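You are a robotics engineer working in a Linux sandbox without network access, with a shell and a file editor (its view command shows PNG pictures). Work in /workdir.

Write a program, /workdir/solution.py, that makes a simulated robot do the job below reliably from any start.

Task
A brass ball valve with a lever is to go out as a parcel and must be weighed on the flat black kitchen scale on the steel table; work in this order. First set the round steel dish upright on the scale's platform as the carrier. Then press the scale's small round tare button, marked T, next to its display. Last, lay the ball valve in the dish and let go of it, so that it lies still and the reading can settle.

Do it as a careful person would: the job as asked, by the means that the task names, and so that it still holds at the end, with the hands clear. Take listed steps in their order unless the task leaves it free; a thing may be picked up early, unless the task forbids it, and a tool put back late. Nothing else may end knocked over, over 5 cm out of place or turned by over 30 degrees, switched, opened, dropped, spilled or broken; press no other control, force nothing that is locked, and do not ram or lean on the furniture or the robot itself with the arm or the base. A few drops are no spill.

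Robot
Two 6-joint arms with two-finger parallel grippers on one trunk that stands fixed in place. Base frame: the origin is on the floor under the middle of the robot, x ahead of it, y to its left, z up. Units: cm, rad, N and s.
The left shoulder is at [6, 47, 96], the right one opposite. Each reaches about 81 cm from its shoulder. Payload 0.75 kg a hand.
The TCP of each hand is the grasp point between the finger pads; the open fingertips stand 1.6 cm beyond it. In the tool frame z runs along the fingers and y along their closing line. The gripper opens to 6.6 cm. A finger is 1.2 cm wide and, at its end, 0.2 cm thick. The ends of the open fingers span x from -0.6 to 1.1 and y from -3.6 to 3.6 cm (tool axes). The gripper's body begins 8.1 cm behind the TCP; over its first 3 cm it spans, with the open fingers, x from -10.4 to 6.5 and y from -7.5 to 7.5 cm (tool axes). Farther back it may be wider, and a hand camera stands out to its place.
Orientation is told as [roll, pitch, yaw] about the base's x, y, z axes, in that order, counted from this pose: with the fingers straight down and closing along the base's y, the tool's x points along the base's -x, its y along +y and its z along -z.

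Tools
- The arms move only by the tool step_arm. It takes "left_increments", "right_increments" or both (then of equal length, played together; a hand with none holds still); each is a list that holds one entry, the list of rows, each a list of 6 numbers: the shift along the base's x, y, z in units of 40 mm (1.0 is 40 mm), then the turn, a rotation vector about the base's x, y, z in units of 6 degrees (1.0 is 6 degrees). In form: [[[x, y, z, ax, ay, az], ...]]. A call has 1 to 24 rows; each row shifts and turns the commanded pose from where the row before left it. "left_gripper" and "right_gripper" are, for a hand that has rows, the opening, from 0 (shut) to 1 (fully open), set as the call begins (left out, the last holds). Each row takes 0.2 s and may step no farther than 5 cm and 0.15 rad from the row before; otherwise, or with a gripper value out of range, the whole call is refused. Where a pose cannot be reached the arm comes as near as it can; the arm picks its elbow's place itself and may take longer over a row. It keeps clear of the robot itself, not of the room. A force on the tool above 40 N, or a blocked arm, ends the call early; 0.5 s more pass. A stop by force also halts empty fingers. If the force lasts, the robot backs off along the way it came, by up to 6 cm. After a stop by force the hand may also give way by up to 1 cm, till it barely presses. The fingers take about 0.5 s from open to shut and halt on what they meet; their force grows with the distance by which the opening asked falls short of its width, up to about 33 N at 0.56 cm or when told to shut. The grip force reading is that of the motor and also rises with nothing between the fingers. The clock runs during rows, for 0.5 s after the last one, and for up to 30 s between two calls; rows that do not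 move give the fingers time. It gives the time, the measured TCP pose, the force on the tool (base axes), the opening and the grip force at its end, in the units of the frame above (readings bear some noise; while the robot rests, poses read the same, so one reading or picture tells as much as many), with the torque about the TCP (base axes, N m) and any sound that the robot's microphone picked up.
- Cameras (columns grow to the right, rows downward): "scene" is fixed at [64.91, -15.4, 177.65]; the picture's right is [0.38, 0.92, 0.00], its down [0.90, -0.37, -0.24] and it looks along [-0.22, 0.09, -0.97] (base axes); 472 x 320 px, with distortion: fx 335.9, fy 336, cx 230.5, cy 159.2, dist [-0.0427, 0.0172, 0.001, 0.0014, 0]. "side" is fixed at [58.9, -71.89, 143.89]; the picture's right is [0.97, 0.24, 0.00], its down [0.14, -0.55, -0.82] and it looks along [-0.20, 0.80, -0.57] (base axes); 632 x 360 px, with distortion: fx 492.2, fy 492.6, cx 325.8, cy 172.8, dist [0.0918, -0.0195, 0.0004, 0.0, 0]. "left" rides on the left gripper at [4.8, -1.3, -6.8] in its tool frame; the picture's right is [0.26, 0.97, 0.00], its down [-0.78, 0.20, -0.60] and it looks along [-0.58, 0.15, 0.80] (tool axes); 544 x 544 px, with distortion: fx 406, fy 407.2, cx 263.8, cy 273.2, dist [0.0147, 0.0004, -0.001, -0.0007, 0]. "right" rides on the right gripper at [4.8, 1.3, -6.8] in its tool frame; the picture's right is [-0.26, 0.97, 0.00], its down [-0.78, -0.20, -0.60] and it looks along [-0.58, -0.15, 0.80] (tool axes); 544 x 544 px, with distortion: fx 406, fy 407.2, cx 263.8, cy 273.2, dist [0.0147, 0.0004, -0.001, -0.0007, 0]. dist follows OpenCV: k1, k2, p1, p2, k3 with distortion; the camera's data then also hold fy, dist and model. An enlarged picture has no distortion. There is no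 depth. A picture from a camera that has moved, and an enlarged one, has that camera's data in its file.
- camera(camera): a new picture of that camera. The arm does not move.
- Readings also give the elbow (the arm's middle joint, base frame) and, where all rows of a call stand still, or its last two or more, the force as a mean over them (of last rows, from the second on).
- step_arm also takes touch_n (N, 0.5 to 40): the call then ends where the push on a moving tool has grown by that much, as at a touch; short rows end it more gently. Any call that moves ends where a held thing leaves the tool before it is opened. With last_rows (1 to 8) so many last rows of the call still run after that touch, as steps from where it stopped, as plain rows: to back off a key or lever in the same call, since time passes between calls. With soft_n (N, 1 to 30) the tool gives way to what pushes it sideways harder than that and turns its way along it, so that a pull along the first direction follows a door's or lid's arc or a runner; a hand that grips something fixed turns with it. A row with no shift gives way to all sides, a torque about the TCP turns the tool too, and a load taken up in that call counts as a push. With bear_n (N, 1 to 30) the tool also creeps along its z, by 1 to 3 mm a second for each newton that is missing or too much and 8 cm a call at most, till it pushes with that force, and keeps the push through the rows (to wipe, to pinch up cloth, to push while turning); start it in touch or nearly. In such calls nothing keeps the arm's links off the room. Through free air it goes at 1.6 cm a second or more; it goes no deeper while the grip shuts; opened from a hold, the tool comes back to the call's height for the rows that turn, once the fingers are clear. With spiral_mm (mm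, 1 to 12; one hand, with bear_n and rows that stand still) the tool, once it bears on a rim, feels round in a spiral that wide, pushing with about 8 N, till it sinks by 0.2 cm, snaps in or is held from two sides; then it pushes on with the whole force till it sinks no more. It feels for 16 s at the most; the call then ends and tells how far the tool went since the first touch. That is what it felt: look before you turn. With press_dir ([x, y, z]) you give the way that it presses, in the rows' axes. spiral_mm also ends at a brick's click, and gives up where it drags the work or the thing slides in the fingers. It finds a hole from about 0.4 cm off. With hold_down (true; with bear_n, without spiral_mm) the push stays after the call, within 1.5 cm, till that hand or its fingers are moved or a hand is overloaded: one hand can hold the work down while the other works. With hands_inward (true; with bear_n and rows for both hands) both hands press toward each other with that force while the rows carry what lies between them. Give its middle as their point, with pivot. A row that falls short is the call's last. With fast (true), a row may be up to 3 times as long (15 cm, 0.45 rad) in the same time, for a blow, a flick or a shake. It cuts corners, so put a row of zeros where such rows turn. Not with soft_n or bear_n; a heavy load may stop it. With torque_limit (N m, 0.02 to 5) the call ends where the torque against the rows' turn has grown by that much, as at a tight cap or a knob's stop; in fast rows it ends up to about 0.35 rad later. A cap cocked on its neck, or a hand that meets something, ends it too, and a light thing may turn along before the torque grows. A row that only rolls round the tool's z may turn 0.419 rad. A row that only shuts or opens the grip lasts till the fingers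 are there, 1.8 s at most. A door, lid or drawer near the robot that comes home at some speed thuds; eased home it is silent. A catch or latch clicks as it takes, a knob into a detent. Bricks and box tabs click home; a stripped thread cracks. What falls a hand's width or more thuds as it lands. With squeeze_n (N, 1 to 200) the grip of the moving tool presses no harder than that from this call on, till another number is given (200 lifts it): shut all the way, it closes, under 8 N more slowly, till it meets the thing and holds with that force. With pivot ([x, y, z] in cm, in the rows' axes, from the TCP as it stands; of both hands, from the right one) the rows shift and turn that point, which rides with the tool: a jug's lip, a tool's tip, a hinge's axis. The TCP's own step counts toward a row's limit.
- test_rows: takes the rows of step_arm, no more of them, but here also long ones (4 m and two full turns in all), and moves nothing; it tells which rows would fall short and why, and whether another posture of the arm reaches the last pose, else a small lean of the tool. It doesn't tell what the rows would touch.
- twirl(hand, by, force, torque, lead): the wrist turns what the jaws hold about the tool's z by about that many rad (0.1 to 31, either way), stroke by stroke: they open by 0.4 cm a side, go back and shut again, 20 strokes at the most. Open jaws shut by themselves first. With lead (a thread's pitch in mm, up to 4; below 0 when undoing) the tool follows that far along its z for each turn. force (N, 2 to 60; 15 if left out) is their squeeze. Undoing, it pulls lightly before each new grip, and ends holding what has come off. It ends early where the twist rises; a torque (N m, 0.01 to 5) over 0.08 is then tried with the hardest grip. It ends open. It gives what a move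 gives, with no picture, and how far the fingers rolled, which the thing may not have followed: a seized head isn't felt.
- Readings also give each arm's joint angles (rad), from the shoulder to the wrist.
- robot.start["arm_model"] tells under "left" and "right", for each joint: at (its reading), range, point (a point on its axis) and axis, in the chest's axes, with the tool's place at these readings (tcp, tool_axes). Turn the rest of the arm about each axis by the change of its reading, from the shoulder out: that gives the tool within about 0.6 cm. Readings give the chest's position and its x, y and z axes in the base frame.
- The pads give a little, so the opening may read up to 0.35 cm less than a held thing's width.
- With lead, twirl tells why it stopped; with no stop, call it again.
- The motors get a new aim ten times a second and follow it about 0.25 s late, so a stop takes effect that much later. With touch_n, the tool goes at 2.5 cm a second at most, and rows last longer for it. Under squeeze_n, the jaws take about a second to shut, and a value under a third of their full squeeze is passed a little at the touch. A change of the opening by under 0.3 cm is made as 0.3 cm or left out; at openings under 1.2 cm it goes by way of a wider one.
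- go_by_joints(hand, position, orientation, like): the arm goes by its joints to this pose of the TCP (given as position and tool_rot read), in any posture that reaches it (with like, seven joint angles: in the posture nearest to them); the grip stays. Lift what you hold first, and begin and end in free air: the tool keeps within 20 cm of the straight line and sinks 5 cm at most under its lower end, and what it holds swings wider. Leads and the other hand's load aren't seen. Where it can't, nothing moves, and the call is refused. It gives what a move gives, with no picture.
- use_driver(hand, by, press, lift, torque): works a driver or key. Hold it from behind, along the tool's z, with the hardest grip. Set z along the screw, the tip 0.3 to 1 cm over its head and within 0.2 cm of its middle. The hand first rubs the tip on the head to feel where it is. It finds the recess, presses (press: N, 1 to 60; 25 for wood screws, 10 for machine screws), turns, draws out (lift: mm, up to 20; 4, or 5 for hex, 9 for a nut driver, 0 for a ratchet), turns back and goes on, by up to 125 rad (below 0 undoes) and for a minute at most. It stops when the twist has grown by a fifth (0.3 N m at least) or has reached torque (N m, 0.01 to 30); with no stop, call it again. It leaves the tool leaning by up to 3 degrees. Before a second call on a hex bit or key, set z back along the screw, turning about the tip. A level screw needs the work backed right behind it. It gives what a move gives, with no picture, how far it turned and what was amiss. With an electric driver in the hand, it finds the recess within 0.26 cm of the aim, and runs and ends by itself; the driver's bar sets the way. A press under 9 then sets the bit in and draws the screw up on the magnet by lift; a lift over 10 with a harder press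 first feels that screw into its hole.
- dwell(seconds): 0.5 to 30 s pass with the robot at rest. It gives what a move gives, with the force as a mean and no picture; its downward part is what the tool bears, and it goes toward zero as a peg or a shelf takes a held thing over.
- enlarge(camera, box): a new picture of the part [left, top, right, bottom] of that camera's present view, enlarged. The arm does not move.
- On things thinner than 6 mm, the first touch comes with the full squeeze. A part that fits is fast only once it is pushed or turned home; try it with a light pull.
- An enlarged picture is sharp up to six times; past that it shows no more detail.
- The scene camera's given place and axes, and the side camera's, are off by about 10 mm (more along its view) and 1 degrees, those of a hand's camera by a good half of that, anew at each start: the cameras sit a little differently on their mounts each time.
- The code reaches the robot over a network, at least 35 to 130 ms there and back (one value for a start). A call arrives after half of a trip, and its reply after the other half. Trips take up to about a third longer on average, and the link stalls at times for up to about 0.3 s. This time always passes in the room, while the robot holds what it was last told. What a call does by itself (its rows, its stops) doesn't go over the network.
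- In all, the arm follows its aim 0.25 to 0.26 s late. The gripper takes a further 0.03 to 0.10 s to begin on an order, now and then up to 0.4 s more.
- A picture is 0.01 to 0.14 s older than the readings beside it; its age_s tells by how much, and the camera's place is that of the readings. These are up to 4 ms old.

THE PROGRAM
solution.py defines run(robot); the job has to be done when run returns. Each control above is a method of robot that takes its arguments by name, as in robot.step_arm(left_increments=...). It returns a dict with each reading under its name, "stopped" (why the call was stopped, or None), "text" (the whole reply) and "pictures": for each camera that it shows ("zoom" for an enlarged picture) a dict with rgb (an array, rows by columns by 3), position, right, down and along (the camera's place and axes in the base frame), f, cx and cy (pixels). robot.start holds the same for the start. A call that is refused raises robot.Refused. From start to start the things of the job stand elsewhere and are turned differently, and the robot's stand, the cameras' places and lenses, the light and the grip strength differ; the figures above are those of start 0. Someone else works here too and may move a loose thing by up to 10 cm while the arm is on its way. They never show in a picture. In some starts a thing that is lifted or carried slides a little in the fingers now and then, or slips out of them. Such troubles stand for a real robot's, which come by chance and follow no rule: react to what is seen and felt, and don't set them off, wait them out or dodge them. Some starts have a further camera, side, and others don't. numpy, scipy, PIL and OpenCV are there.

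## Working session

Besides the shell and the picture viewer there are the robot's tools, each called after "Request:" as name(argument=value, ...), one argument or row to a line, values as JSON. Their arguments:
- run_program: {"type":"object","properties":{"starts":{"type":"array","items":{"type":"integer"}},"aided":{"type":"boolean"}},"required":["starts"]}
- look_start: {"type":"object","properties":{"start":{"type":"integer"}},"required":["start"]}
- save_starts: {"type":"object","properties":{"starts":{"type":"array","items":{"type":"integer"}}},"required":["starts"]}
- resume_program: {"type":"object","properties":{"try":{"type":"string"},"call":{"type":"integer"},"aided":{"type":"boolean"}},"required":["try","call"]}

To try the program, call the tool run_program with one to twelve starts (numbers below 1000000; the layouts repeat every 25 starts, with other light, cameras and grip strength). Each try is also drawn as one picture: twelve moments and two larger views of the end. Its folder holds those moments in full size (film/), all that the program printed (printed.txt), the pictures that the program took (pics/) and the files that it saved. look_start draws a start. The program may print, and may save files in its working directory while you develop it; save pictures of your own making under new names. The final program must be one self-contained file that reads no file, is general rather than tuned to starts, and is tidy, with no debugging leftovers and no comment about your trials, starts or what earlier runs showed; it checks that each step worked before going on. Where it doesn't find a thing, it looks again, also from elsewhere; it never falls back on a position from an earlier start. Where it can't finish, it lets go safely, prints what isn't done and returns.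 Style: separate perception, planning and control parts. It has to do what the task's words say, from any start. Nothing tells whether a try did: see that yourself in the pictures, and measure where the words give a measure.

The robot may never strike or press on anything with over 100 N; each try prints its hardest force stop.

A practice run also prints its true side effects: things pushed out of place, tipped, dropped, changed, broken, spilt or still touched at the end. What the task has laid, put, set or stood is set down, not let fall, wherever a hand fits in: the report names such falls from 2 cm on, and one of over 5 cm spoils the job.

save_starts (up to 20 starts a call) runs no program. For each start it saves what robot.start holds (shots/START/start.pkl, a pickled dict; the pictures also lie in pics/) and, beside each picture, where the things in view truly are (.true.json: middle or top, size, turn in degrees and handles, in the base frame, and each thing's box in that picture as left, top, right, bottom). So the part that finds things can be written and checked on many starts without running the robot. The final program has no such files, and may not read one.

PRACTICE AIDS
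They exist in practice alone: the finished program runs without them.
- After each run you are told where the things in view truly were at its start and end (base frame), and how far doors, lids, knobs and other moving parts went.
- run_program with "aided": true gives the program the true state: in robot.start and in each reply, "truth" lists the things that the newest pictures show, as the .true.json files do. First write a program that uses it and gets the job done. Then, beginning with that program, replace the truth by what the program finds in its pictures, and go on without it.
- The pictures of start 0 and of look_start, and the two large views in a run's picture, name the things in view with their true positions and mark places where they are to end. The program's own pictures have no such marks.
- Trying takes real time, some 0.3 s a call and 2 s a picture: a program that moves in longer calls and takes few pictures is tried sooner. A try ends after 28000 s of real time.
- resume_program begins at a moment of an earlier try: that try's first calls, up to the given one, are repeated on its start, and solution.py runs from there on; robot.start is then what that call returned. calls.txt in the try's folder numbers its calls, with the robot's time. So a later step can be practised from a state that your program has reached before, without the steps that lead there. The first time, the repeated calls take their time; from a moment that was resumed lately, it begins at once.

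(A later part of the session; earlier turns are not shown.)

```bash
cd /workdir && cat src/a_common.py src/e_job.py
```

```text
"""Weigh the ball valve: dish on the scale, tare, valve in the dish.

The parts are perception (models fitted to pictures), planning (grips, places and routes within
reach and clear of things), control (moves that allow for the soft joints) and the job itself.
Lengths are in cm, angles in rad, and poses are 4 x 4 matrices in the base frame.
"""
import contextlib
import copy
import functools
import itertools
from dataclasses import dataclass, replace

import cv2
import numpy as np
from scipy.spatial.transform import Rotation

DEG = np.pi / 180
HANDS = ("left", "right")

# Sizes of the things. The scale's x runs from its display to its far end, and its pose lies on
# its top. The dish's pose lies under its floor. The valve's pose lies on its bore, x toward the
# lever's grip and z along the stem.
TABLE_HEIGHT = 85.0
SCALE_HALF = (11.0, 8.5)
SCALE_HEIGHT = 1.8
PAN = (1.8, 0.0, 0.0)
DISPLAY = (-8.6, 0.0, 0.0)
DISPLAY_HALF = (1.2, 3.0)
BUTTON = (-8.6, -5.5, 0.3)
BUTTON_RADIUS = 0.85
DISH_RIM, DISH_HEIGHT = 7.4, 4.1
DISH_FLOOR, DISH_FLOOR_HEIGHT = 6.3, 1.25
VALVE_HALF, VALVE_RADIUS, VALVE_FLAT, VALVE_BORE_HEIGHT = 4.25, 1.7, 1.32, 1.75
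VALVE_DRAG_RADIUS = 2.1  # how far from its middle the table's friction acts on it
BOTTLE_HALF, BOTTLE_HEIGHT = (3.9, 2.5), 22.5
FULL_OPENING = 6.6


class Setback(Exception):
    """A step did not work; the job looks again and tries anew."""


# ======================================================================================= Geometry

def shift(x, y, z):
    """Translations; the arguments broadcast."""
    offset = np.stack(np.broadcast_arrays(x, y, z), -1)
    pose = np.tile(np.eye(4), offset.shape[:-1] + (1, 1))
    pose[..., :3, 3] = offset
    return pose


def turn(axis, angle):
    """Rotations about the axis "x", "y" or "z"."""
    i, j = {"x": (1, 2), "y": (2, 0), "z": (0, 1)}[axis]
    pose = np.tile(np.eye(4), np.shape(angle) + (1, 1))
    pose[..., i, i] = pose[..., j, j] = np.cos(angle)
    pose[..., j, i] = np.sin(angle)
    pose[..., i, j] = -np.sin(angle)
    return pose


def twisted(pose, rotvec, pivot=None):
    """The pose turned by a rotation vector about a pivot (its own origin if none is given)."""
    rotvec = np.asarray(rotvec, float)
    matrix = Rotation.from_rotvec(rotvec.reshape(-1, 3)).as_matrix()
    matrix = matrix.reshape(rotvec.shape[:-1] + (3, 3))
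    axes = matrix @ pose[..., :3, :3]
    result = np.broadcast_to(pose, axes.shape[:-2] + (4, 4)).copy()
    result[..., :3, :3] = axes
    if pivot is not None:
        result[..., :3, 3] = pivot + matrix @ (origin(pose) - pivot)
    return result


def inverse(pose):
    result = np.array(pose)
    result[..., :3, :3] = np.swapaxes(pose[..., :3, :3], -1, -2)
    result[..., :3, 3] = -np.einsum("...ji,...j->...i", pose[..., :3, :3], origin(pose))
    return result


def apply(pose, points):
    """Points given in a pose's frame, expressed in the frame that the pose is given in."""
    points = np.asarray(points, float)
    offset = origin(pose) if points.ndim == 1 else origin(pose)[..., None, :]
    return points @ np.swapaxes(pose[..., :3, :3], -1, -2) + offset


def origin(pose):
    return pose[..., :3, 3]


def heading(pose):
    return np.arctan2(pose[..., 1, 0], pose[..., 0, 0])


def rotation_between(first, second):
    """The rotation vectors that take the first axes to the second."""
    matrix = second[..., :3, :3] @ np.swapaxes(first[..., :3, :3], -1, -2)
    vectors = Rotation.from_matrix(matrix.reshape(-1, 3, 3)).as_rotvec()
    return vectors.reshape(matrix.shape[:-1])


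def blend(first, second, share):
    """Poses on the straight way from the first to the second."""
    share = np.asarray(share, float)[..., None]
    result = twisted(first, share * rotation_between(first, second))
    result[..., :3, 3] += share * (origin(second) - origin(first))
    return result


def distance(first, second):
    """The level distance between two poses."""
    return np.linalg.norm((origin(first) - origin(second))[..., :2], axis=-1)


def level_frame(pose):
    return shift(*origin(pose)) @ turn("z", heading(pose))


def is_upright(pose):
    return pose[2, 2] > 0.8


def grid(*values):
    """Every combination of the values, one flat array for each."""
    return [axis.ravel() for axis in np.meshgrid(*values, indexing="ij")]


def leaning(direction, lean, roll=0.0):
    """Tool axes with the fingers down, leaning toward a direction and rolled about themselves."""
    return turn("z", direction) @ turn("y", -np.asarray(lean)) @ turn("z", roll) @ turn("y", np.pi)


def finger_corners(opening, depths):
    """Corners of both fingers' sections at these depths behind their tips (tool frame)."""
    side, depth, front, outer = grid((-1, 1), depths, (0, 1), (0, 1))
    x = np.where(front, 0.968 + 0.207 * depth, -0.023 - 0.346 * depth)
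    y = opening / 2 + np.where(outer, 0.203 + 0.417 * depth, 0.093 * depth)
    return np.stack([x, side * y, 1.567 - depth], -1).reshape(2, len(depths), 2, 2, 3)


# ======================================================================================== The job

class Scout:
    """Keeps the world up to date by looking."""

    def __init__(self, robot, body, world):
        self.eyes, self.body, self.arms, self.world = Eyes(robot), body, body.arms, world
        self.calibrated = False
        self.missed = {}

    def look(self, arm, target, reach, like=None):
        if arm.hand not in self.eyes.mounts:
            self.eyes.from_hand(arm)
        mount = self.eyes.mounts[arm.hand]
        self.body.travel(arm, plan_viewpoint(arm, self.world, mount, target, reach, like))
        arm.set_opening(FULL_OPENING)
        return self.eyes.from_hand(arm)

    def sight(self, name, view, by_hand):
        camera = (1.5 if self.calibrated else 3.5) * DEG * by_hand
        height = 0.1 if self.calibrated and not by_hand else 0.5
        return sight(self.world, name, view, spreads(camera=camera, height=height))

    def note(self, name, view, by_hand):
        """Look for a thing in a view and keep its place; tells whether it was found."""
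        fit = self.sight(name, view, by_hand)
        if fit:
            setattr(self.world, name, fit.pose)
        return bool(fit)

    def note_bottle(self, views):
        pose = find_bottle(views, self.world.table)
        if pose is not None:
            self.world.bottle = pose

    def survey(self):
        """With the hands at home, find all three things, by the fixed cameras if they can."""
        self.body.go_home()
        missing = ["scale", "dish", "valve"]
        for camera in self.eyes.fixed:
            if missing:
                view = self.eyes.from_room(camera)
                missing = [name for name in missing if not self.note(name, view, False)]
        for name in missing:
            self.search(name)
        if not self.calibrated:
            self.calibrate()

    def search(self, name):
        """Sweep the table with the hands' cameras for a thing."""
        last = getattr(self.world, name)
        places = [] if last is None else [origin(last)]
        places += [(x, y, self.world.table) for y in (0, -26, 26) for x in (46, 66)]
        for place in places:
            arm = self.arms["left" if place[1] > 0 else "right"]
            found = self.note(name, self.look(arm, np.array(place, float), 36.0), True)
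            self.body.go_home()
            if found:
                return
        raise Setback(f"the {name} is nowhere to be seen")

    def calibrate(self):
        """Learn from the scale how each hand's camera and the fixed ones truly stand."""
        world, poses = self.world, {}
        self.note_bottle([self.eyes.from_hand(arm) for arm in self.arms.values()])
        for hand, arm in self.arms.items():
            for reach in (34.0, 44.0):
                view = past(self.look(arm, origin(world.scale), reach), "dish", world.dish)
                fit = find_scale(view, world.scale, spreads(4 * DEG, 1.6, 0.9, 0.6 * DEG))
                if fit:
                    break
            else:
                raise Setback(f"the {hand} camera doesn't find the scale")
            arm.skew = rotation_between(arm.measured(), twisted(arm.pose(), fit.camera_turn))
            poses[hand] = fit.pose
            self.body.go_home()
        world.scale = poses[min(poses, key=lambda hand: distance(poses[hand], self.arms[hand].home))]
        world.table = world.scale[2, 3] - SCALE_HEIGHT
        for camera in self.eyes.fixed:
            self.eyes.register(camera, world.scale)
        world.dish = world.valve = None
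        self.calibrated = True
        self.survey()
        self.note_bottle([*self.eyes.latest.values(), *map(self.eyes.from_hand, self.arms.values())])

    def inspect(self, arm, name):
        """Measure a thing, and a bottle that stands near it, with the hand that is to handle it."""
        world = self.world
        if world.bottle is not None and distance(world.bottle, getattr(world, name)) < 20:
            self.note_bottle([self.look(arm, apply(world.bottle, (0, 0, 4.0)), 32.0)])
        for reach in {"dish": (27.0, 38.0), "valve": (21.0, 34.0)}[name]:
            if self.note(name, self.look(arm, origin(getattr(world, name)), reach), True):
                return
        raise Setback(f"the {name} is no longer where it was seen")

    def follow(self, name, arm, **in_front):
        """Check from close by that a thing is still in its place, and refine that; gives its shift.

        in_front holds the poses of things that hide a part of it. A thing that was missed at a
        place before, and has been found there again since, is taken to be there.
        """
        view, last = self.eyes.from_hand(arm), getattr(self.world, name)
        for other, pose in in_front.items():
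            view = past(view, other, pose)
        pose = follow(name, view, last)
        if pose is None:
            if name in self.missed and distance(self.missed[name], last) < 2.0:
                return np.eye(4)
            self.missed[name] = last
            raise Setback(f"the {name} has been moved")
        setattr(self.world, name, pose)
        return shift(*(origin(pose) - origin(last))[:2], 0)

    def display_is_zero(self):
        """Read the display, by a fixed camera if one can, else by a hand's; None if none can."""
        middle = apply(self.world.scale, DISPLAY)
        for camera in self.eyes.latest:
            view = self.eyes.close_up(camera, middle, 9.0)
            fit = view and self.sight("scale", view, False)
            answer = fit and read_display(view, fit.pose)
            if answer is not None:
                return answer
        view = self.look(self.arms[plan_press(self.arms, self.world)[0]], middle, 20.0)
        fit = self.sight("scale", view, True)
        self.body.go_home()
        if fit:
            view.pose = twisted(view.pose, fit.camera_turn, view.pivot)
        return fit and read_display(view, fit.pose)


class Job:
    """The steps. Each round looks how things stand and does what is next, or does it again."""
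    MOST_ROUNDS, MOST_SETBACKS = 24, 9

    def __init__(self, robot):
        self.robot, self.world = robot, World()
        self.body = Body(robot, self.world)
        self.arms = self.body.arms
        self.scout = Scout(robot, self.body, self.world)
        self.placed = self.tared = self.laid = False
        self.load = None  # while a thing is held: the arm, the grip and where it may be set down

    def run(self):
        setbacks = 0
        for _ in range(self.MOST_ROUNDS):
            try:
                self.let_go()
                if self.step():
                    print("Done: the valve lies in the dish on the tared scale.")
                    return
            except (Setback, self.robot.Refused) as setback:
                print("Setback:", setback)
                setbacks += 1
                if setbacks == self.MOST_SETBACKS:
                    break
        with contextlib.suppress(Setback, self.robot.Refused):
            self.let_go()
            self.body.go_home()
        steps = {"setting the dish on the scale": self.placed, "taring the scale": self.tared,
                 "laying the valve in the dish": self.laid}
        print("Not done:", ", ".join(step for step, done in steps.items() if not done))

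    def step(self):
        """Look how things stand and do the next thing; tells whether all is done."""
        world = self.world
        self.scout.survey()
        world.prove_top()
        self.placed = world.dish_is_placed(2.2 if self.tared else 1.6)
        self.tared &= self.placed
        if not self.tared and (world.valve_is_in_dish() or world.over_scale(world.valve)):
            self.handle("valve", aside=True)
        elif not self.placed:
            self.handle("dish")
        elif not self.tared:
            self.tare()
        elif not world.valve_is_in_dish():
            self.handle("valve")
        else:
            self.robot.dwell(seconds=2.0)
            self.tared = self.laid = not self.scout.display_is_zero()
        return self.laid

    def tare(self):
        world = self.world
        hand, tool = plan_press(self.arms, world)
        arm = self.arms[hand]
        view = self.scout.look(arm, apply(world.scale, np.add(DISPLAY, BUTTON) / 2), 20.0, tool)
        if not self.scout.note("scale", view, True):
            raise Setback("the scale is no longer where it was seen")
        tool = plan_press({hand: arm}, world)[1]
        arm.set_opening(0.0)
        self.body.travel(arm, shift(0, 0, 4.0) @ tool)
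        tool = self.scout.follow("scale", arm, dish=world.dish) @ tool
        arm.move([shift(0, 0, 1.2) @ tool], 0.7, tolerance=0.3)
        arm.feel_down(shift(0, 0, -1.0) @ tool, 0.8)
        clicked = arm.heard("click")
        arm.move([shift(0, 0, 4.0) @ tool], 1.0)
        self.body.go_home()
        zero = self.scout.display_is_zero()
        self.tared = clicked if zero is None else zero
        if not self.tared:
            raise Setback("the scale did not take the tare")

    def plan_handling(self, name, aside, favourite=None):
        return plan_handling(self.arms, self.world, name, aside, favourite)

    def handle(self, name, aside=False):
        """Bring the dish or the valve a step nearer to its goal, or put it aside."""
        arm = self.arms[self.plan_handling(name, aside).hand]
        self.scout.inspect(arm, name)
        plan = self.plan_handling(name, aside, arm.hand)
        if plan.hand != arm.hand:
            self.body.go_home()
            arm = self.arms[plan.hand]
        if isinstance(plan, Spin):
            self.spin(arm, plan.path)
        else:
            self.take(arm, plan.grip)
            self.put(arm, plan.grip, plan.place, plan.final)

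    def approach(self, arm, name, tool, opening):
        """Bring the hand to a pose given in a thing's level frame, watching the thing on the way."""
        arm.set_opening(opening)
        self.body.travel(arm, backed_off(self.world.frame(name) @ tool))
        for share, tolerance in ((0.45, np.inf), (0.0, 0.45)):
            self.scout.follow(name, arm)
            goal = self.world.frame(name) @ tool
            arm.move([blend(goal, backed_off(goal), share)], 0.8, tolerance)

    def spin(self, arm, path):
        self.approach(arm, "valve", path[0], 0.0)
        tools = self.world.frame("valve") @ path
        arm.move(tools[1:], 0.45)
        arm.move([shift(0, 0, 0.5) @ tools[-1] @ shift(0, 0, -2.0), backed_off(tools[-1])], 1.0)

    def take(self, arm, grip):
        self.approach(arm, grip.name, grip.take, grip.opening)
        tool = self.world.frame(grip.name) @ grip.lift
        self.load = arm, grip, tool
        arm.set_opening(0.0)
        width = arm.width()
        if not grip.width[0] < width < grip.width[1]:
            raise Setback(f"the fingers did not shut on the {grip.name} as they should")
        arm.loaded = True
        arm.move([shift(0, 0, carrying_lift(grip.name, False)) @ tool], 0.7, tolerance=0.7)
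        if not arm.holds_something() or abs(arm.width() - width) > 0.35:
            raise Setback(f"the {grip.name} slipped as it was lifted")

    def put(self, arm, grip, place, final):
        name, world = grip.name, self.world
        hover = shift(0, 0, carrying_lift(name, final)) @ place @ grip.hold
        self.body.travel(arm, hover, grip, tolerance=0.7)
        if not arm.holds_something():
            raise Setback(f"the {name} slipped out of the fingers")
        lying = inverse(world.frame(name)) @ getattr(world, name)
        if final:
            held = {name: arm.pose() @ inverse(grip.hold) @ lying}
            place = self.scout.follow("scale" if name == "dish" else "dish", arm, **held) @ place
        self.load = arm, grip, place @ grip.hold
        setattr(world, name, place @ lying)
        self.let_go()

    def let_go(self):
        """Set down what a hand holds, and bring hands that are among the things up out of them."""
        if self.load:
            arm, grip, tool = self.load
            if arm.loaded and arm.holds_something():
                self.set_down(arm, grip, tool)
            arm.ease()
            arm.set_opening(grip.opening)
            self.load = None
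            arm.move([backed_off(arm.pose())], 1.0)
        for arm in self.arms.values():
            if arm.pose()[2, 3] < self.world.table + 4.5:
                arm.move([backed_off(arm.pose())], 1.0)

    def set_down(self, arm, grip, tool):
        """Lower a held thing till it rests: at the given pose if it gets there, else where it is."""
        if distance(arm.pose(), tool) > 2.0:
            try:
                self.body.travel(arm, shift(0, 0, carrying_lift(grip.name, False)) @ tool, grip)
            except Setback:
                tool = shift(0, 0, tool[2, 3] - arm.pose()[2, 3]) @ arm.pose()
        arm.feel_down(shift(0, 0, -1.5) @ tool, 0.6)


def run(robot):
    Job(robot).run()
```

```bash
cd /workdir && cat src/c_planning.py
```

```text
# ======================================================================================= Planning
# Every pose of a hand gets a strain: well under 1 when it is easy, and rising steeply toward the
# end of the arm's reach, the joints' limits and anything that the hand could touch.

STRAIN_LIMIT = 14.0


@dataclass
class World:
    """Where things are believed to be."""
    table: float = TABLE_HEIGHT
    scale: np.ndarray = None
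    dish: np.ndarray = None
    valve: np.ndarray = None
    bottle: np.ndarray = None
    proven_top: tuple = ()  # the least and greatest x and y that are known to be table

    def without(self, name):
        return replace(self, **{name: None})

    def over_scale(self, pose):
        return self.scale is not None and bool(
            (abs(apply(inverse(self.scale), origin(pose))[:2]) < SCALE_HALF).all())

    def frame(self, name):
        return level_frame(getattr(self, name))

    def prove_top(self):
        """Take the box round the three things, wherever they have rested, to be table."""
        corners = np.concatenate([apply(self.scale, slab(((-11.0, 8.5), (11.0, 8.5)), 0, 0)),
                                  circle(origin(self.dish), DISH_RIM, 4),
                                  circle(origin(self.valve), VALVE_HALF, 4)])[:, :2]
        corners = np.array([*corners, *self.proven_top])
        self.proven_top = corners.min(0), corners.max(0)

    def dish_is_placed(self, tolerance):
        return bool(distance(self.dish, self.scale @ shift(*PAN)) < tolerance)

    def valve_is_in_dish(self):
        return self.valve is not None and distance(self.valve, self.dish) < 4.0

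    def resting_height(self, name, pose):
        """The height that the pose of the dish or the valve has when it rests at this place."""
        height = self.table + SCALE_HEIGHT * self.over_scale(pose)
        if name == "dish":
            return height
        if self.dish is not None and distance(pose, self.dish) < DISH_FLOOR:
            height = self.dish[2, 3] + DISH_FLOOR_HEIGHT
        return height + VALVE_BORE_HEIGHT

    def gap_to_supports(self, points):
        gap = points[..., 2] - self.table
        if self.scale is not None:
            local = apply(inverse(self.scale), points)
            beside = np.linalg.norm(np.maximum(abs(local[..., :2]) - SCALE_HALF, 0), axis=-1)
            gap = np.minimum(gap, np.where(beside > 0, np.hypot(beside, local[..., 2].clip(0)),
                                           local[..., 2]))
        return gap

    def gap_to_things(self, points):
        gap = np.full(points.shape[:-1], np.inf)
        if self.dish is not None:
            local = apply(inverse(self.dish), points)
            section = np.stack([np.linalg.norm(local[..., :2], axis=-1), local[..., 2]], -1)
            gap = np.minimum(gap, gap_to_bar(section, (6.1, 0.3), (7.2, DISH_HEIGHT), 0.2))
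        if self.valve is not None:
            gap = np.minimum(gap, gap_to_valve(apply(inverse(self.valve), points)))
        if self.bottle is not None:
            local = apply(inverse(self.bottle), points)
            local[..., 2] -= local[..., 2].clip(0, BOTTLE_HEIGHT - 1)
            half = BOTTLE_HALF[0] - BOTTLE_HALF[1]
            gap = np.minimum(gap, gap_to_bar(local, (-half, 0, 0), (half, 0, 0), BOTTLE_HALF[1]))
        return gap


def gap_to_bar(points, first, second, radius):
    points, axis = points - first, np.subtract(second, first)
    share = (points @ axis / (axis @ axis)).clip(0, 1)
    return np.linalg.norm(points - share[..., None] * axis, axis=-1) - radius


def gap_to_lever(points):
    return gap_to_bar(points, (0, 0, 2.8), (3.7, 0, 3.1), 0.8)


def gap_to_valve(points):
    return np.minimum(gap_to_bar(points, (-3.1, 0, 0), (3.1, 0, 0), 1.6), gap_to_lever(points))


def body_balls(opening):
    """Centres and radii of balls round the fingers' roots, the rail, the camera and the wrist."""
    balls = [(0, side * (opening / 2 + 0.7), -6.0, 1.8) for side in (-1, 1)]
    balls += [(x, y, -9.2, 1.2) for x in (-1.5, 1.5) for y in (-6.4, -3.6, 3.6, 6.4)]
    balls += [(5.2, y, -7.5, 1.2) for y in (-1.4, 0.0, 1.4)]
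    balls += [(0, 0, -10.5, 3.3), (-7.8, 0, -11.0, 3.2), (0, 0, -15.5, 3.5), (0, 0, -21.0, 4.5)]
    return np.array(balls)[:, :3], np.array(balls)[:, 3]


def hand_balls(opening):
    """The hand as balls in the tool frame: centres, radii, and how near the table each may come."""
    fingers = finger_corners(opening, (0.0, 1.5, 3.0, 5.0))
    allowance = np.broadcast_to(np.array([1.5, 0.9, 0.3, 0.0])[:, None, None], fingers.shape[:-1])
    centres, radii = body_balls(opening)
    return (np.concatenate([fingers.reshape(-1, 3), centres]),
            np.r_[np.zeros(allowance.size), radii], np.r_[allowance.ravel(), 0 * radii])


def thing_balls(name):
    """The dish or the valve as centres and radii of balls in its own frame."""
    if name == "dish":
        rims = [circle((0, 0, DISH_HEIGHT - 0.3), DISH_RIM - 0.3, 16), circle((0, 0, 0.3), 5.9, 16)]
        return np.concatenate(rims), 0.3
    return np.array([(-3.0, 0, 0), (0, 0, 0), (3.0, 0, 0), (3.0, 0, 2.0)]), VALVE_RADIUS


class Linkage:
    """An arm's geometry. The joints: waist, shoulder, elbow, forearm roll, wrist bend and roll."""
    UPPER_ARM, FOREARM, HAND = 30.585, 30.005, 19.97

    def __init__(self, shoulder):
        self.shoulder = np.asarray(shoulder, float)
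        self.skew = np.zeros(3)  # the turn from the tool's axes as they read to the true ones

    def as_read(self, tool):
        return twisted(tool, -self.skew)

    def stretch(self, reading):
        return np.linalg.norm(apply(reading, (0, 0, -self.HAND)) - self.shoulder, axis=-1)

    def bearing(self, pose):
        offset = origin(pose) - self.shoulder
        return np.arctan2(offset[..., 1], offset[..., 0])

    def joints(self, reading):
        a, b = self.UPPER_ARM, self.FOREARM
        x, y, z = np.moveaxis(apply(reading, (0, 0, -self.HAND)) - self.shoulder, -1, 0)
        span = self.stretch(reading).clip(5.0, a + b - 0.01)
        waist = np.arctan2(y, x)
        shoulder = np.arctan2(z, np.hypot(x, y)) + np.arccos((a * a + span ** 2 - b * b) / (2 * a * span))
        elbow = np.arccos((span ** 2 - a * a - b * b) / (2 * a * b))
        wrist = turn("y", shoulder - elbow) @ turn("z", -waist) @ reading @ turn("y", -np.pi / 2)
        return np.stack([waist, shoulder, elbow, np.arctan2(wrist[..., 1, 0], -wrist[..., 2, 0]),
                         np.arccos(wrist[..., 0, 0].clip(-1, 1)),
                         np.arctan2(wrist[..., 0, 1], wrist[..., 0, 2])], -1)

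    def reading(self, joints):
        waist, shoulder, elbow, forearm, bend, roll = np.moveaxis(joints, -1, 0)
        return (shift(*self.shoulder) @ turn("z", waist) @ turn("y", -shoulder)
                @ shift(self.UPPER_ARM, 0, 0) @ turn("y", elbow) @ shift(self.FOREARM, 0, 0)
                @ turn("x", forearm) @ turn("y", bend) @ turn("x", roll) @ shift(self.HAND, 0, 0)
                @ turn("y", np.pi / 2))

    def strain(self, tool):
        reading = self.as_read(tool)
        stretch = self.stretch(reading)
        _, _, _, forearm, bend, roll = np.moveaxis(self.joints(reading), -1, 0)
        return (barrier(stretch - 56.2, 0.7) + barrier(30 - stretch, 2.0)
                + barrier(0.36 - bend, 0.06) + barrier(bend - 1.98, 0.06)
                + barrier(abs(forearm) - 1.6, 0.15) + barrier(abs(roll) - 2.5, 0.14))


def barrier(excess, width):
    return np.exp(np.minimum(excess / width, 12.0))


def strain(arm, world, tools, opening, margin=0.0, load=None):
    """The strain of tool poses; margin is extra room to keep, and load a Grip on a carried thing."""
    flat = tools.reshape(-1, 4, 4)
    total = arm.strain(flat)
    centres, radii, allowance = hand_balls(opening)
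    reachable = np.flatnonzero(total < 20 * STRAIN_LIMIT)
    for part in (reachable[first:first + 4000] for first in range(0, len(reachable), 4000)):
        points = apply(flat[part], centres).reshape(-1, 3)
        gap = np.minimum(world.gap_to_supports(points).reshape(-1, len(radii)) + allowance,
                         world.gap_to_things(points).reshape(-1, len(radii))) - radii
        total[part] += barrier(1.2 + margin - gap.min(1), 0.5)
        if load is not None:
            balls, radius = thing_balls(load.name)
            points = apply(flat[part] @ inverse(load.hold), balls).reshape(-1, 3)
            gap = np.minimum(world.gap_to_supports(points), world.gap_to_things(points)) - radius
            total[part] += barrier(2.1 - gap.reshape(-1, len(balls)).min(1), 0.25)
    return total.reshape(tools.shape[:-2])


@dataclass
class Grip:
    """A way to hold a thing; the tool's poses are given in the thing's level frame."""
    name: str
    take: np.ndarray  # as the fingers shut
    lift: np.ndarray  # as the thing leaves its support
    hold: np.ndarray  # when the thing, sagging a little or lined up by the pads, hangs level
    opening: float  # on the way in and out
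    width: tuple  # the least and most that the shut fingers may read
    doubt: float  # how much less it is liked than the best of grips


def dish_grips():
    """Grips on the dish's wall; some slant along it to gain reach, and let it hang lower."""
    grips = []
    for angle, roll, slant in zip(*grid(np.arange(0, 360, 15), (-90, 90), (0, -28, 28))):
        slanted = slant != 0
        take, hold = (turn("z", angle * DEG) @ shift(-7.0, 0, height)
                      @ leaning(0, lean * DEG, roll * DEG) @ turn("y", slant * DEG) @ shift(-0.35, 0, 0)
                      for height, lean in ((3.35, 15), (3.35 + 0.5 * slanted, 19)))
        grips.append(Grip("dish", take, hold, hold, 4.2, (0.08, 0.9), 3.0 * slanted))
    return grips


def valve_grips(valve, plain=False):
    """Grips across the valve's body or a nut that keep off its lever.

    Unless plain, some are narrow, some take just the end of a nut to gain reach, and some are
    askew: their pads line the valve up as they shut.
    """
    places = [(-2.95, 0.0), (0.0, 1.5), (2.95, 1.5), *([] if plain else [(-3.85, 3.0), (3.85, 3.0)])]
    styles = [(FULL_OPENING, 0)]
    if not plain:
        styles += [(5.0, 0), *((FULL_OPENING, askew) for askew in (-30, -20, -10, 10, 20, 30))]
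    into_valve, grips = inverse(valve) @ level_frame(valve), []
    for (place, doubt), (opening, askew) in itertools.product(places, styles):
        at_end = abs(place) > 3.0
        if (place >= 0 and not is_upright(valve)) or (abs(askew) > 20 and (at_end or not place)):
            continue
        width = 2 * (VALVE_FLAT if place else VALVE_RADIUS)
        fingers = finger_corners(width + 0.2, np.arange(6.0)).reshape(-1, 3)
        centres, radii = body_balls(width)
        ways = [np.pi * (place > 0)] if at_end else [0, np.pi]
        for way, lean in zip(*grid(ways, np.arange(49 * at_end, 58, 7) * DEG)):
            take, hold = (shift(place, 0, 0) @ leaning(way + angle, lean) @ shift(-0.25, 0, -0.6)
                          for angle in (askew * DEG, 0.0))
            tools = into_valve @ np.stack([take, hold])
            if (gap_to_lever(apply(tools, fingers)).min() > 0.3
                    and (gap_to_valve(apply(tools, centres)) - radii).min() > 1.6):
                extra = lean ** 2 + 0.5 * (FULL_OPENING - opening) + (askew / 13) ** 2
                grips.append(Grip("valve", take, take, hold, opening, (2.1, 3.8), doubt + extra))
    return grips


def grips_for(name, pose, plain=False):
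    return dish_grips() if name == "dish" else valve_grips(pose, plain)


def backed_off(tool):
    """The pose from which the open fingers go in, and to which they come out."""
    return shift(0, 0, 1.8) @ tool @ shift(0, 0, -5.0)


def carrying_lift(name, final):
    """How far above its resting place a thing is carried; the valve has to clear the dish's rim."""
    return DISH_HEIGHT - DISH_FLOOR_HEIGHT + 1.8 if final and name == "valve" else 2.5


def handling_strain(arm, world, grip, places, lift, taking):
    """The strain of taking a thing at these places, or of setting it down there."""
    tools = places @ (grip.take if taking else grip.hold)
    poses = np.stack([tools, shift(0, 0, lift) @ tools, backed_off(tools)])
    return strain(arm, world, poses, grip.opening).max(0)


def final_places(world, name):
    """Where the thing may end, and how much less each place is liked than the very middle."""
    yaws = np.arange(0, 360, 10) * DEG
    if name == "dish":
        return shift(*apply(world.scale, PAN)) @ turn("z", yaws), 0 * yaws
    yaw, along, across = grid(yaws, (-0.9, 0.0, 0.9), (-1.2, 0.0, 1.2))
    middle = shift(*origin(world.dish)[:2], world.resting_height(name, world.dish))
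    return middle @ turn("z", yaw) @ shift(along, across, 0), 1.5 * along ** 2 + 0.5 * across ** 2


def spare_places(arms, world, name):
    """Free places on the table where one hand can leave a thing for the other, with their doubt."""
    low, high = world.proven_top
    x, y = grid(*(np.arange(first + 4.0, last - 4.0, 2.0) for first, last in zip(low, high)))
    places = shift(x, y, world.table + VALVE_BORE_HEIGHT * (name == "valve"))
    places = (places[:, None] @ turn("z", np.arange(0, 360, 15) * DEG)).reshape(-1, 4, 4)
    balls, radius = thing_balls(name)
    points, others = apply(places, balls), replace(world.without(name), table=-np.inf)
    room = (np.minimum(others.gap_to_supports(points), others.gap_to_things(points)) - radius).min(1)
    overhang = np.maximum(low - points[..., :2], points[..., :2] - high).max((1, 2)) + radius
    doubt = barrier(2.0 - room, 0.8) + barrier(overhang - 2.0, 1.2)
    farness = np.max([distance(places, shift(*arm.shoulder)) for arm in arms.values()], 0)
    chosen = [index for index in np.argsort(farness) if room[index] > 1.2][:1000]
    return places[chosen], doubt[chosen]


@dataclass
class Transfer:
    hand: str
    grip: Grip
    place: np.ndarray
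    final: bool
    cost: float


class TransferPlanner:
    """Chooses hand, grip and place that bring a thing to its goal, or where another hand can.

    With aside, the thing is only put out of the way.
    """
    RELAY_COST = 5.0

    def __init__(self, arms, world, name, aside=False):
        self.arms, self.world, self.name, self.aside = arms, world.without(name), name, aside
        self.pose = getattr(world, name)
        self.finals, self.final_doubt = final_places(world, name)
        self.spares, self.spare_doubt = spare_places(arms, world, name)

    def costs(self, hand, grip, places, final=False, taking=False):
        lift = carrying_lift(self.name, final)
        cost = handling_strain(self.arms[hand], self.world, grip, places, lift, taking)
        return np.where(cost < STRAIN_LIMIT, cost, np.inf)

    def swing(self, places):
        angle = (heading(places) - heading(self.pose) + np.pi) % (2 * np.pi) - np.pi
        return 0.2 * abs(angle) + 0.02 * distance(self.pose, places)

    def finish(self, hand, grip):
        cost = self.costs(hand, grip, self.finals, final=True)
        cost += self.final_doubt + self.swing(self.finals)
        return Transfer(hand, grip, self.finals[cost.argmin()], True, cost.min())

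    def onward(self):
        """For each spare place, the least cost of going on from there to the goal."""
        onward = np.full(len(self.spares), 2 * STRAIN_LIMIT if self.aside else np.inf)
        for hand, grip in itertools.product(self.arms, grips_for(self.name, self.pose, plain=True)):
            rest = grip.doubt + self.finish(hand, grip).cost
            better = onward > rest
            onward[better] = np.minimum(
                onward[better], rest + self.costs(hand, grip, self.spares[better], taking=True))
        return onward

    def relay(self, hand, grip):
        rest = self.onward + self.spare_doubt + self.swing(self.spares)
        useful = np.argsort(rest)[:max(1, np.isfinite(rest).sum())]
        cost = self.RELAY_COST + rest[useful] + self.costs(hand, grip, self.spares[useful])
        return Transfer(hand, grip, self.spares[useful[cost.argmin()]], False, cost.min())

    def plan(self, favourite=None):
        """The best transfer from where the thing is, or None; its cost is that of the taking."""
        takes = [(grip.doubt + float(self.costs(hand, grip, level_frame(self.pose), taking=True)),
                  hand, grip) for hand in self.arms for grip in grips_for(self.name, self.pose)]
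        takes.sort(key=lambda take: take[0])
        ways = [] if self.aside else [(self.finish, 0.0)]
        ways += [(self.relay, self.RELAY_COST)] if len(self.spares) else []
        best, least = None, np.inf
        for (way, floor), (cost, hand, grip) in itertools.product(ways, takes):
            bonus = 1.5 * (hand == favourite)
            if cost + floor - bonus < least:
                transfer = way(hand, grip)
                if cost + transfer.cost - bonus < least:
                    best, least = replace(transfer, cost=cost), cost + transfer.cost - bonus
        return best


FINGERTIP = shift(-0.47, 0, -1.567)  # the tool's pose, seen from the tip of the shut fingers


@dataclass
class Spin:
    """A push of the shut fingers that swings the valve round on its foot."""
    hand: str
    path: np.ndarray  # tool poses in the valve's level frame; the first is clear of the valve
    cost: float  # of the push and of taking the valve afterward


def valve_pushes():
    """Contacts on the valve's nuts and ends (x inward), and the poses that pushes lead it through.

    The valve turns about a point beyond its middle, the farther out the less leverage a push has.
    """
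    contacts = [shift(x, side * VALVE_FLAT, -0.2) @ turn("z", -side * np.pi / 2)
                for x in (-3.3, 3.3) for side in (-1, 1)]
    contacts += [turn("z", end) @ shift(-VALVE_HALF, 0, -0.2) for end in (0, np.pi)]
    pushes = []
    for contact, slant in itertools.product(contacts, (-35 * DEG, 0.0, 35 * DEG)):
        force = (contact @ turn("z", slant))[:3, 0]
        leverage = np.cross(origin(contact), force)[2]
        if abs(leverage) > 2.0:
            centre = shift(*np.cross((0, 0, VALVE_DRAG_RADIUS ** 2 / leverage), force))
            for arc in np.sign(leverage) * np.arange(25, 90, 15) * DEG:
                swing = turn("z", np.linspace(0, arc, 6))
                pushes.append((contact, centre @ swing @ inverse(centre)))
    return map(np.array, zip(*pushes))


def taking_outlook(arms, world, places):
    """The cost of taking the valve at these places, rising gently where it is out of reach."""
    cost = np.min([grip.doubt + handling_strain(arm, world.without("valve"), grip, places, 2.5, True)
                   for arm in arms.values() for grip in valve_grips(world.valve)], 0)
    return np.minimum(cost, 8.0) + 4.0 * np.log(np.maximum(cost / 8.0, 1.0))


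def plan_spin(arms, world):
    """The push that best turns the valve to where a hand can take it, or None."""
    frame, others = level_frame(world.valve), world.without("valve")
    contacts, motions = valve_pushes()
    outlook = taking_outlook(arms, world, frame @ motions[:, -2:]).mean(1)
    outlook += 0.5 * abs(heading(motions[:, -1]))

    push, way, lean = grid(range(len(contacts)), np.arange(-30, 31, 10) * DEG,
                           np.r_[25:50:8, 52:59:2] * DEG)
    frames = frame @ motions[push][:, [0, *range(6)]]
    tips = frames @ contacts[push, None] @ shift(np.r_[-2.2, [-0.3] * 6], 0, 0)
    into_valve = inverse(frames @ inverse(frame) @ world.valve)
    fingers = finger_corners(0.0, np.arange(6.0)).reshape(-1, 3)
    spins = []
    for hand, arm in arms.items():
        direction = arm.bearing(frame) + way
        tools = shift(*np.moveaxis(origin(tips), -1, 0)) @ leaning(direction, lean)[:, None] @ FINGERTIP
        entry = np.stack([tools[:, 0], backed_off(tools[:, 0])], 1)
        cost = np.maximum(strain(arm, world, entry, 0.0).max(1), strain(arm, others, tools, 0.0).max(1))
        facing = np.cos(heading(tips) - direction[:, None]).min(1)
        lever = gap_to_lever(apply(into_valve @ tools, fingers)).min((1, 2))
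        cost[(cost > STRAIN_LIMIT) | (facing < 0.25) | (lever < 0.4)] = np.inf
        cost = 0.5 * cost + outlook[push] + way ** 2
        spins.append(Spin(hand, inverse(frame) @ tools[cost.argmin()], cost.min()))
    best = min(spins, key=lambda spin: spin.cost)
    return best if np.isfinite(best.cost) else None


def plan_handling(arms, world, name, aside=False, favourite=None):
    """The Transfer to make next, or a Spin where the valve lies too awkwardly for one."""
    transfer = TransferPlanner(arms, world, name, aside).plan(favourite)
    if name == "valve" and (not transfer or transfer.cost > 6.0):
        spin = plan_spin(arms, world)
        if spin and (not transfer or spin.cost + 1.0 < min(transfer.cost, 9.0)):
            return spin
    if not transfer:
        raise Setback(f"no hand can take the {name} where it is")
    return transfer


def plan_press(arms, world):
    """The hand and the tool's pose with the shut fingers' tip on the tare button."""
    options = []
    for hand, arm in arms.items():
        button = world.scale @ shift(*BUTTON)
        way, lean = grid(np.arange(-60, 61, 15) * DEG, np.arange(0, 41, 5) * DEG)
        tools = shift(*origin(button)) @ leaning(arm.bearing(button) + way, lean) @ FINGERTIP
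        cost = np.maximum(strain(arm, world, tools, 0.0), strain(arm, world, shift(0, 0, 4) @ tools, 0.0))
        cost += 0.3 * way ** 2 + 4 * lean ** 2
        options.append((cost.min(), hand, tools[cost.argmin()]))
    cost, hand, tool = min(options, key=lambda option: option[0])
    if cost > STRAIN_LIMIT:
        raise Setback("no hand reaches the tare button")
    return hand, tool


def plan_viewpoint(arm, world, mount, target, reach, like=None):
    """A tool pose from which the camera sees a point from about reach cm, above the fingertips."""
    way, lean, factor = grid(np.arange(-90, 91, 15) * DEG, np.arange(-20, 46, 5) * DEG, (1, 1.2, 1.5, 1.9))
    place = shift(*target)
    in_tool = apply(mount, np.outer(reach * factor, (-0.03, -0.19, 0.98)))
    tools = place @ leaning(arm.bearing(place) + way, lean) @ shift(*-in_tool.T)
    cost = strain(arm, world, tools, FULL_OPENING, margin=2.5) + 2 * (factor - 1) + 1.5 * lean ** 2
    sight = np.linspace(origin(tools @ mount), target, 14, axis=1)
    cost += barrier(2.0 - World(bottle=world.bottle).gap_to_things(sight[:, :-4]).min(1), 1.0)
    cost += 0.4 * (abs(way) if like is None else np.linalg.norm(rotation_between(like, tools), axis=-1))
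    if cost.min() > STRAIN_LIMIT:
        raise Setback("no place to look from")
    return tools[cost.argmin()]


def plan_route(arm, world, start, goal, opening, load=None):
    """Tool poses to pass on the way to a goal. A carried thing stays level and low."""
    random = np.random.default_rng(0)
    steps = np.linspace(0, 1, 13)[1:]
    margin = 0.0 if load else 1.0
    ends = strain(arm, world, np.stack([start, goal]), opening, margin, load)
    for stops, count in ((1, 300), (2, 1500)):
        boldness = np.linspace(0, 1, count)[:, None, None]
        vias = blend(start, goal, np.sort(random.uniform(0.1, 0.9, (count, stops))))
        vias[..., :3, 3] += boldness * random.normal((0, 0, 2), (10, 10, 4), (count, stops, 3))
        tilt = 0.0 if load else 0.3
        vias = twisted(vias, boldness * random.normal(0, (tilt, tilt, 0.9 * stops), (count, stops, 3)))
        knots = np.concatenate([np.tile(start, (count, 1, 1, 1)), vias, np.tile(goal, (count, 1, 1, 1))], 1)
        paths = blend(knots[:, :-1, None], knots[:, 1:, None], steps).reshape(count, -1, 4, 4)
        strains = strain(arm, world, paths, opening, margin, load)
        legs = (np.linalg.norm(np.diff(origin(knots), axis=1), axis=-1)
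                + 10 * np.linalg.norm(rotation_between(knots[:, :-1], knots[:, 1:]), axis=-1))
        effort = strains + (0.5 * (paths[..., 2, 3] - min(start[2, 3], goal[2, 3])) if load else 0.0)
        cost = ((1 + effort.reshape(count, stops + 1, -1).mean(-1)) * legs).sum(1)
        cost[strains.max(1) > max(STRAIN_LIMIT / 2, 1.3 * ends.max())] = np.inf
        if np.isfinite(cost.min()):
            return list(knots[cost.argmin(), 1:])
    raise Setback("no free way for the hand")
```

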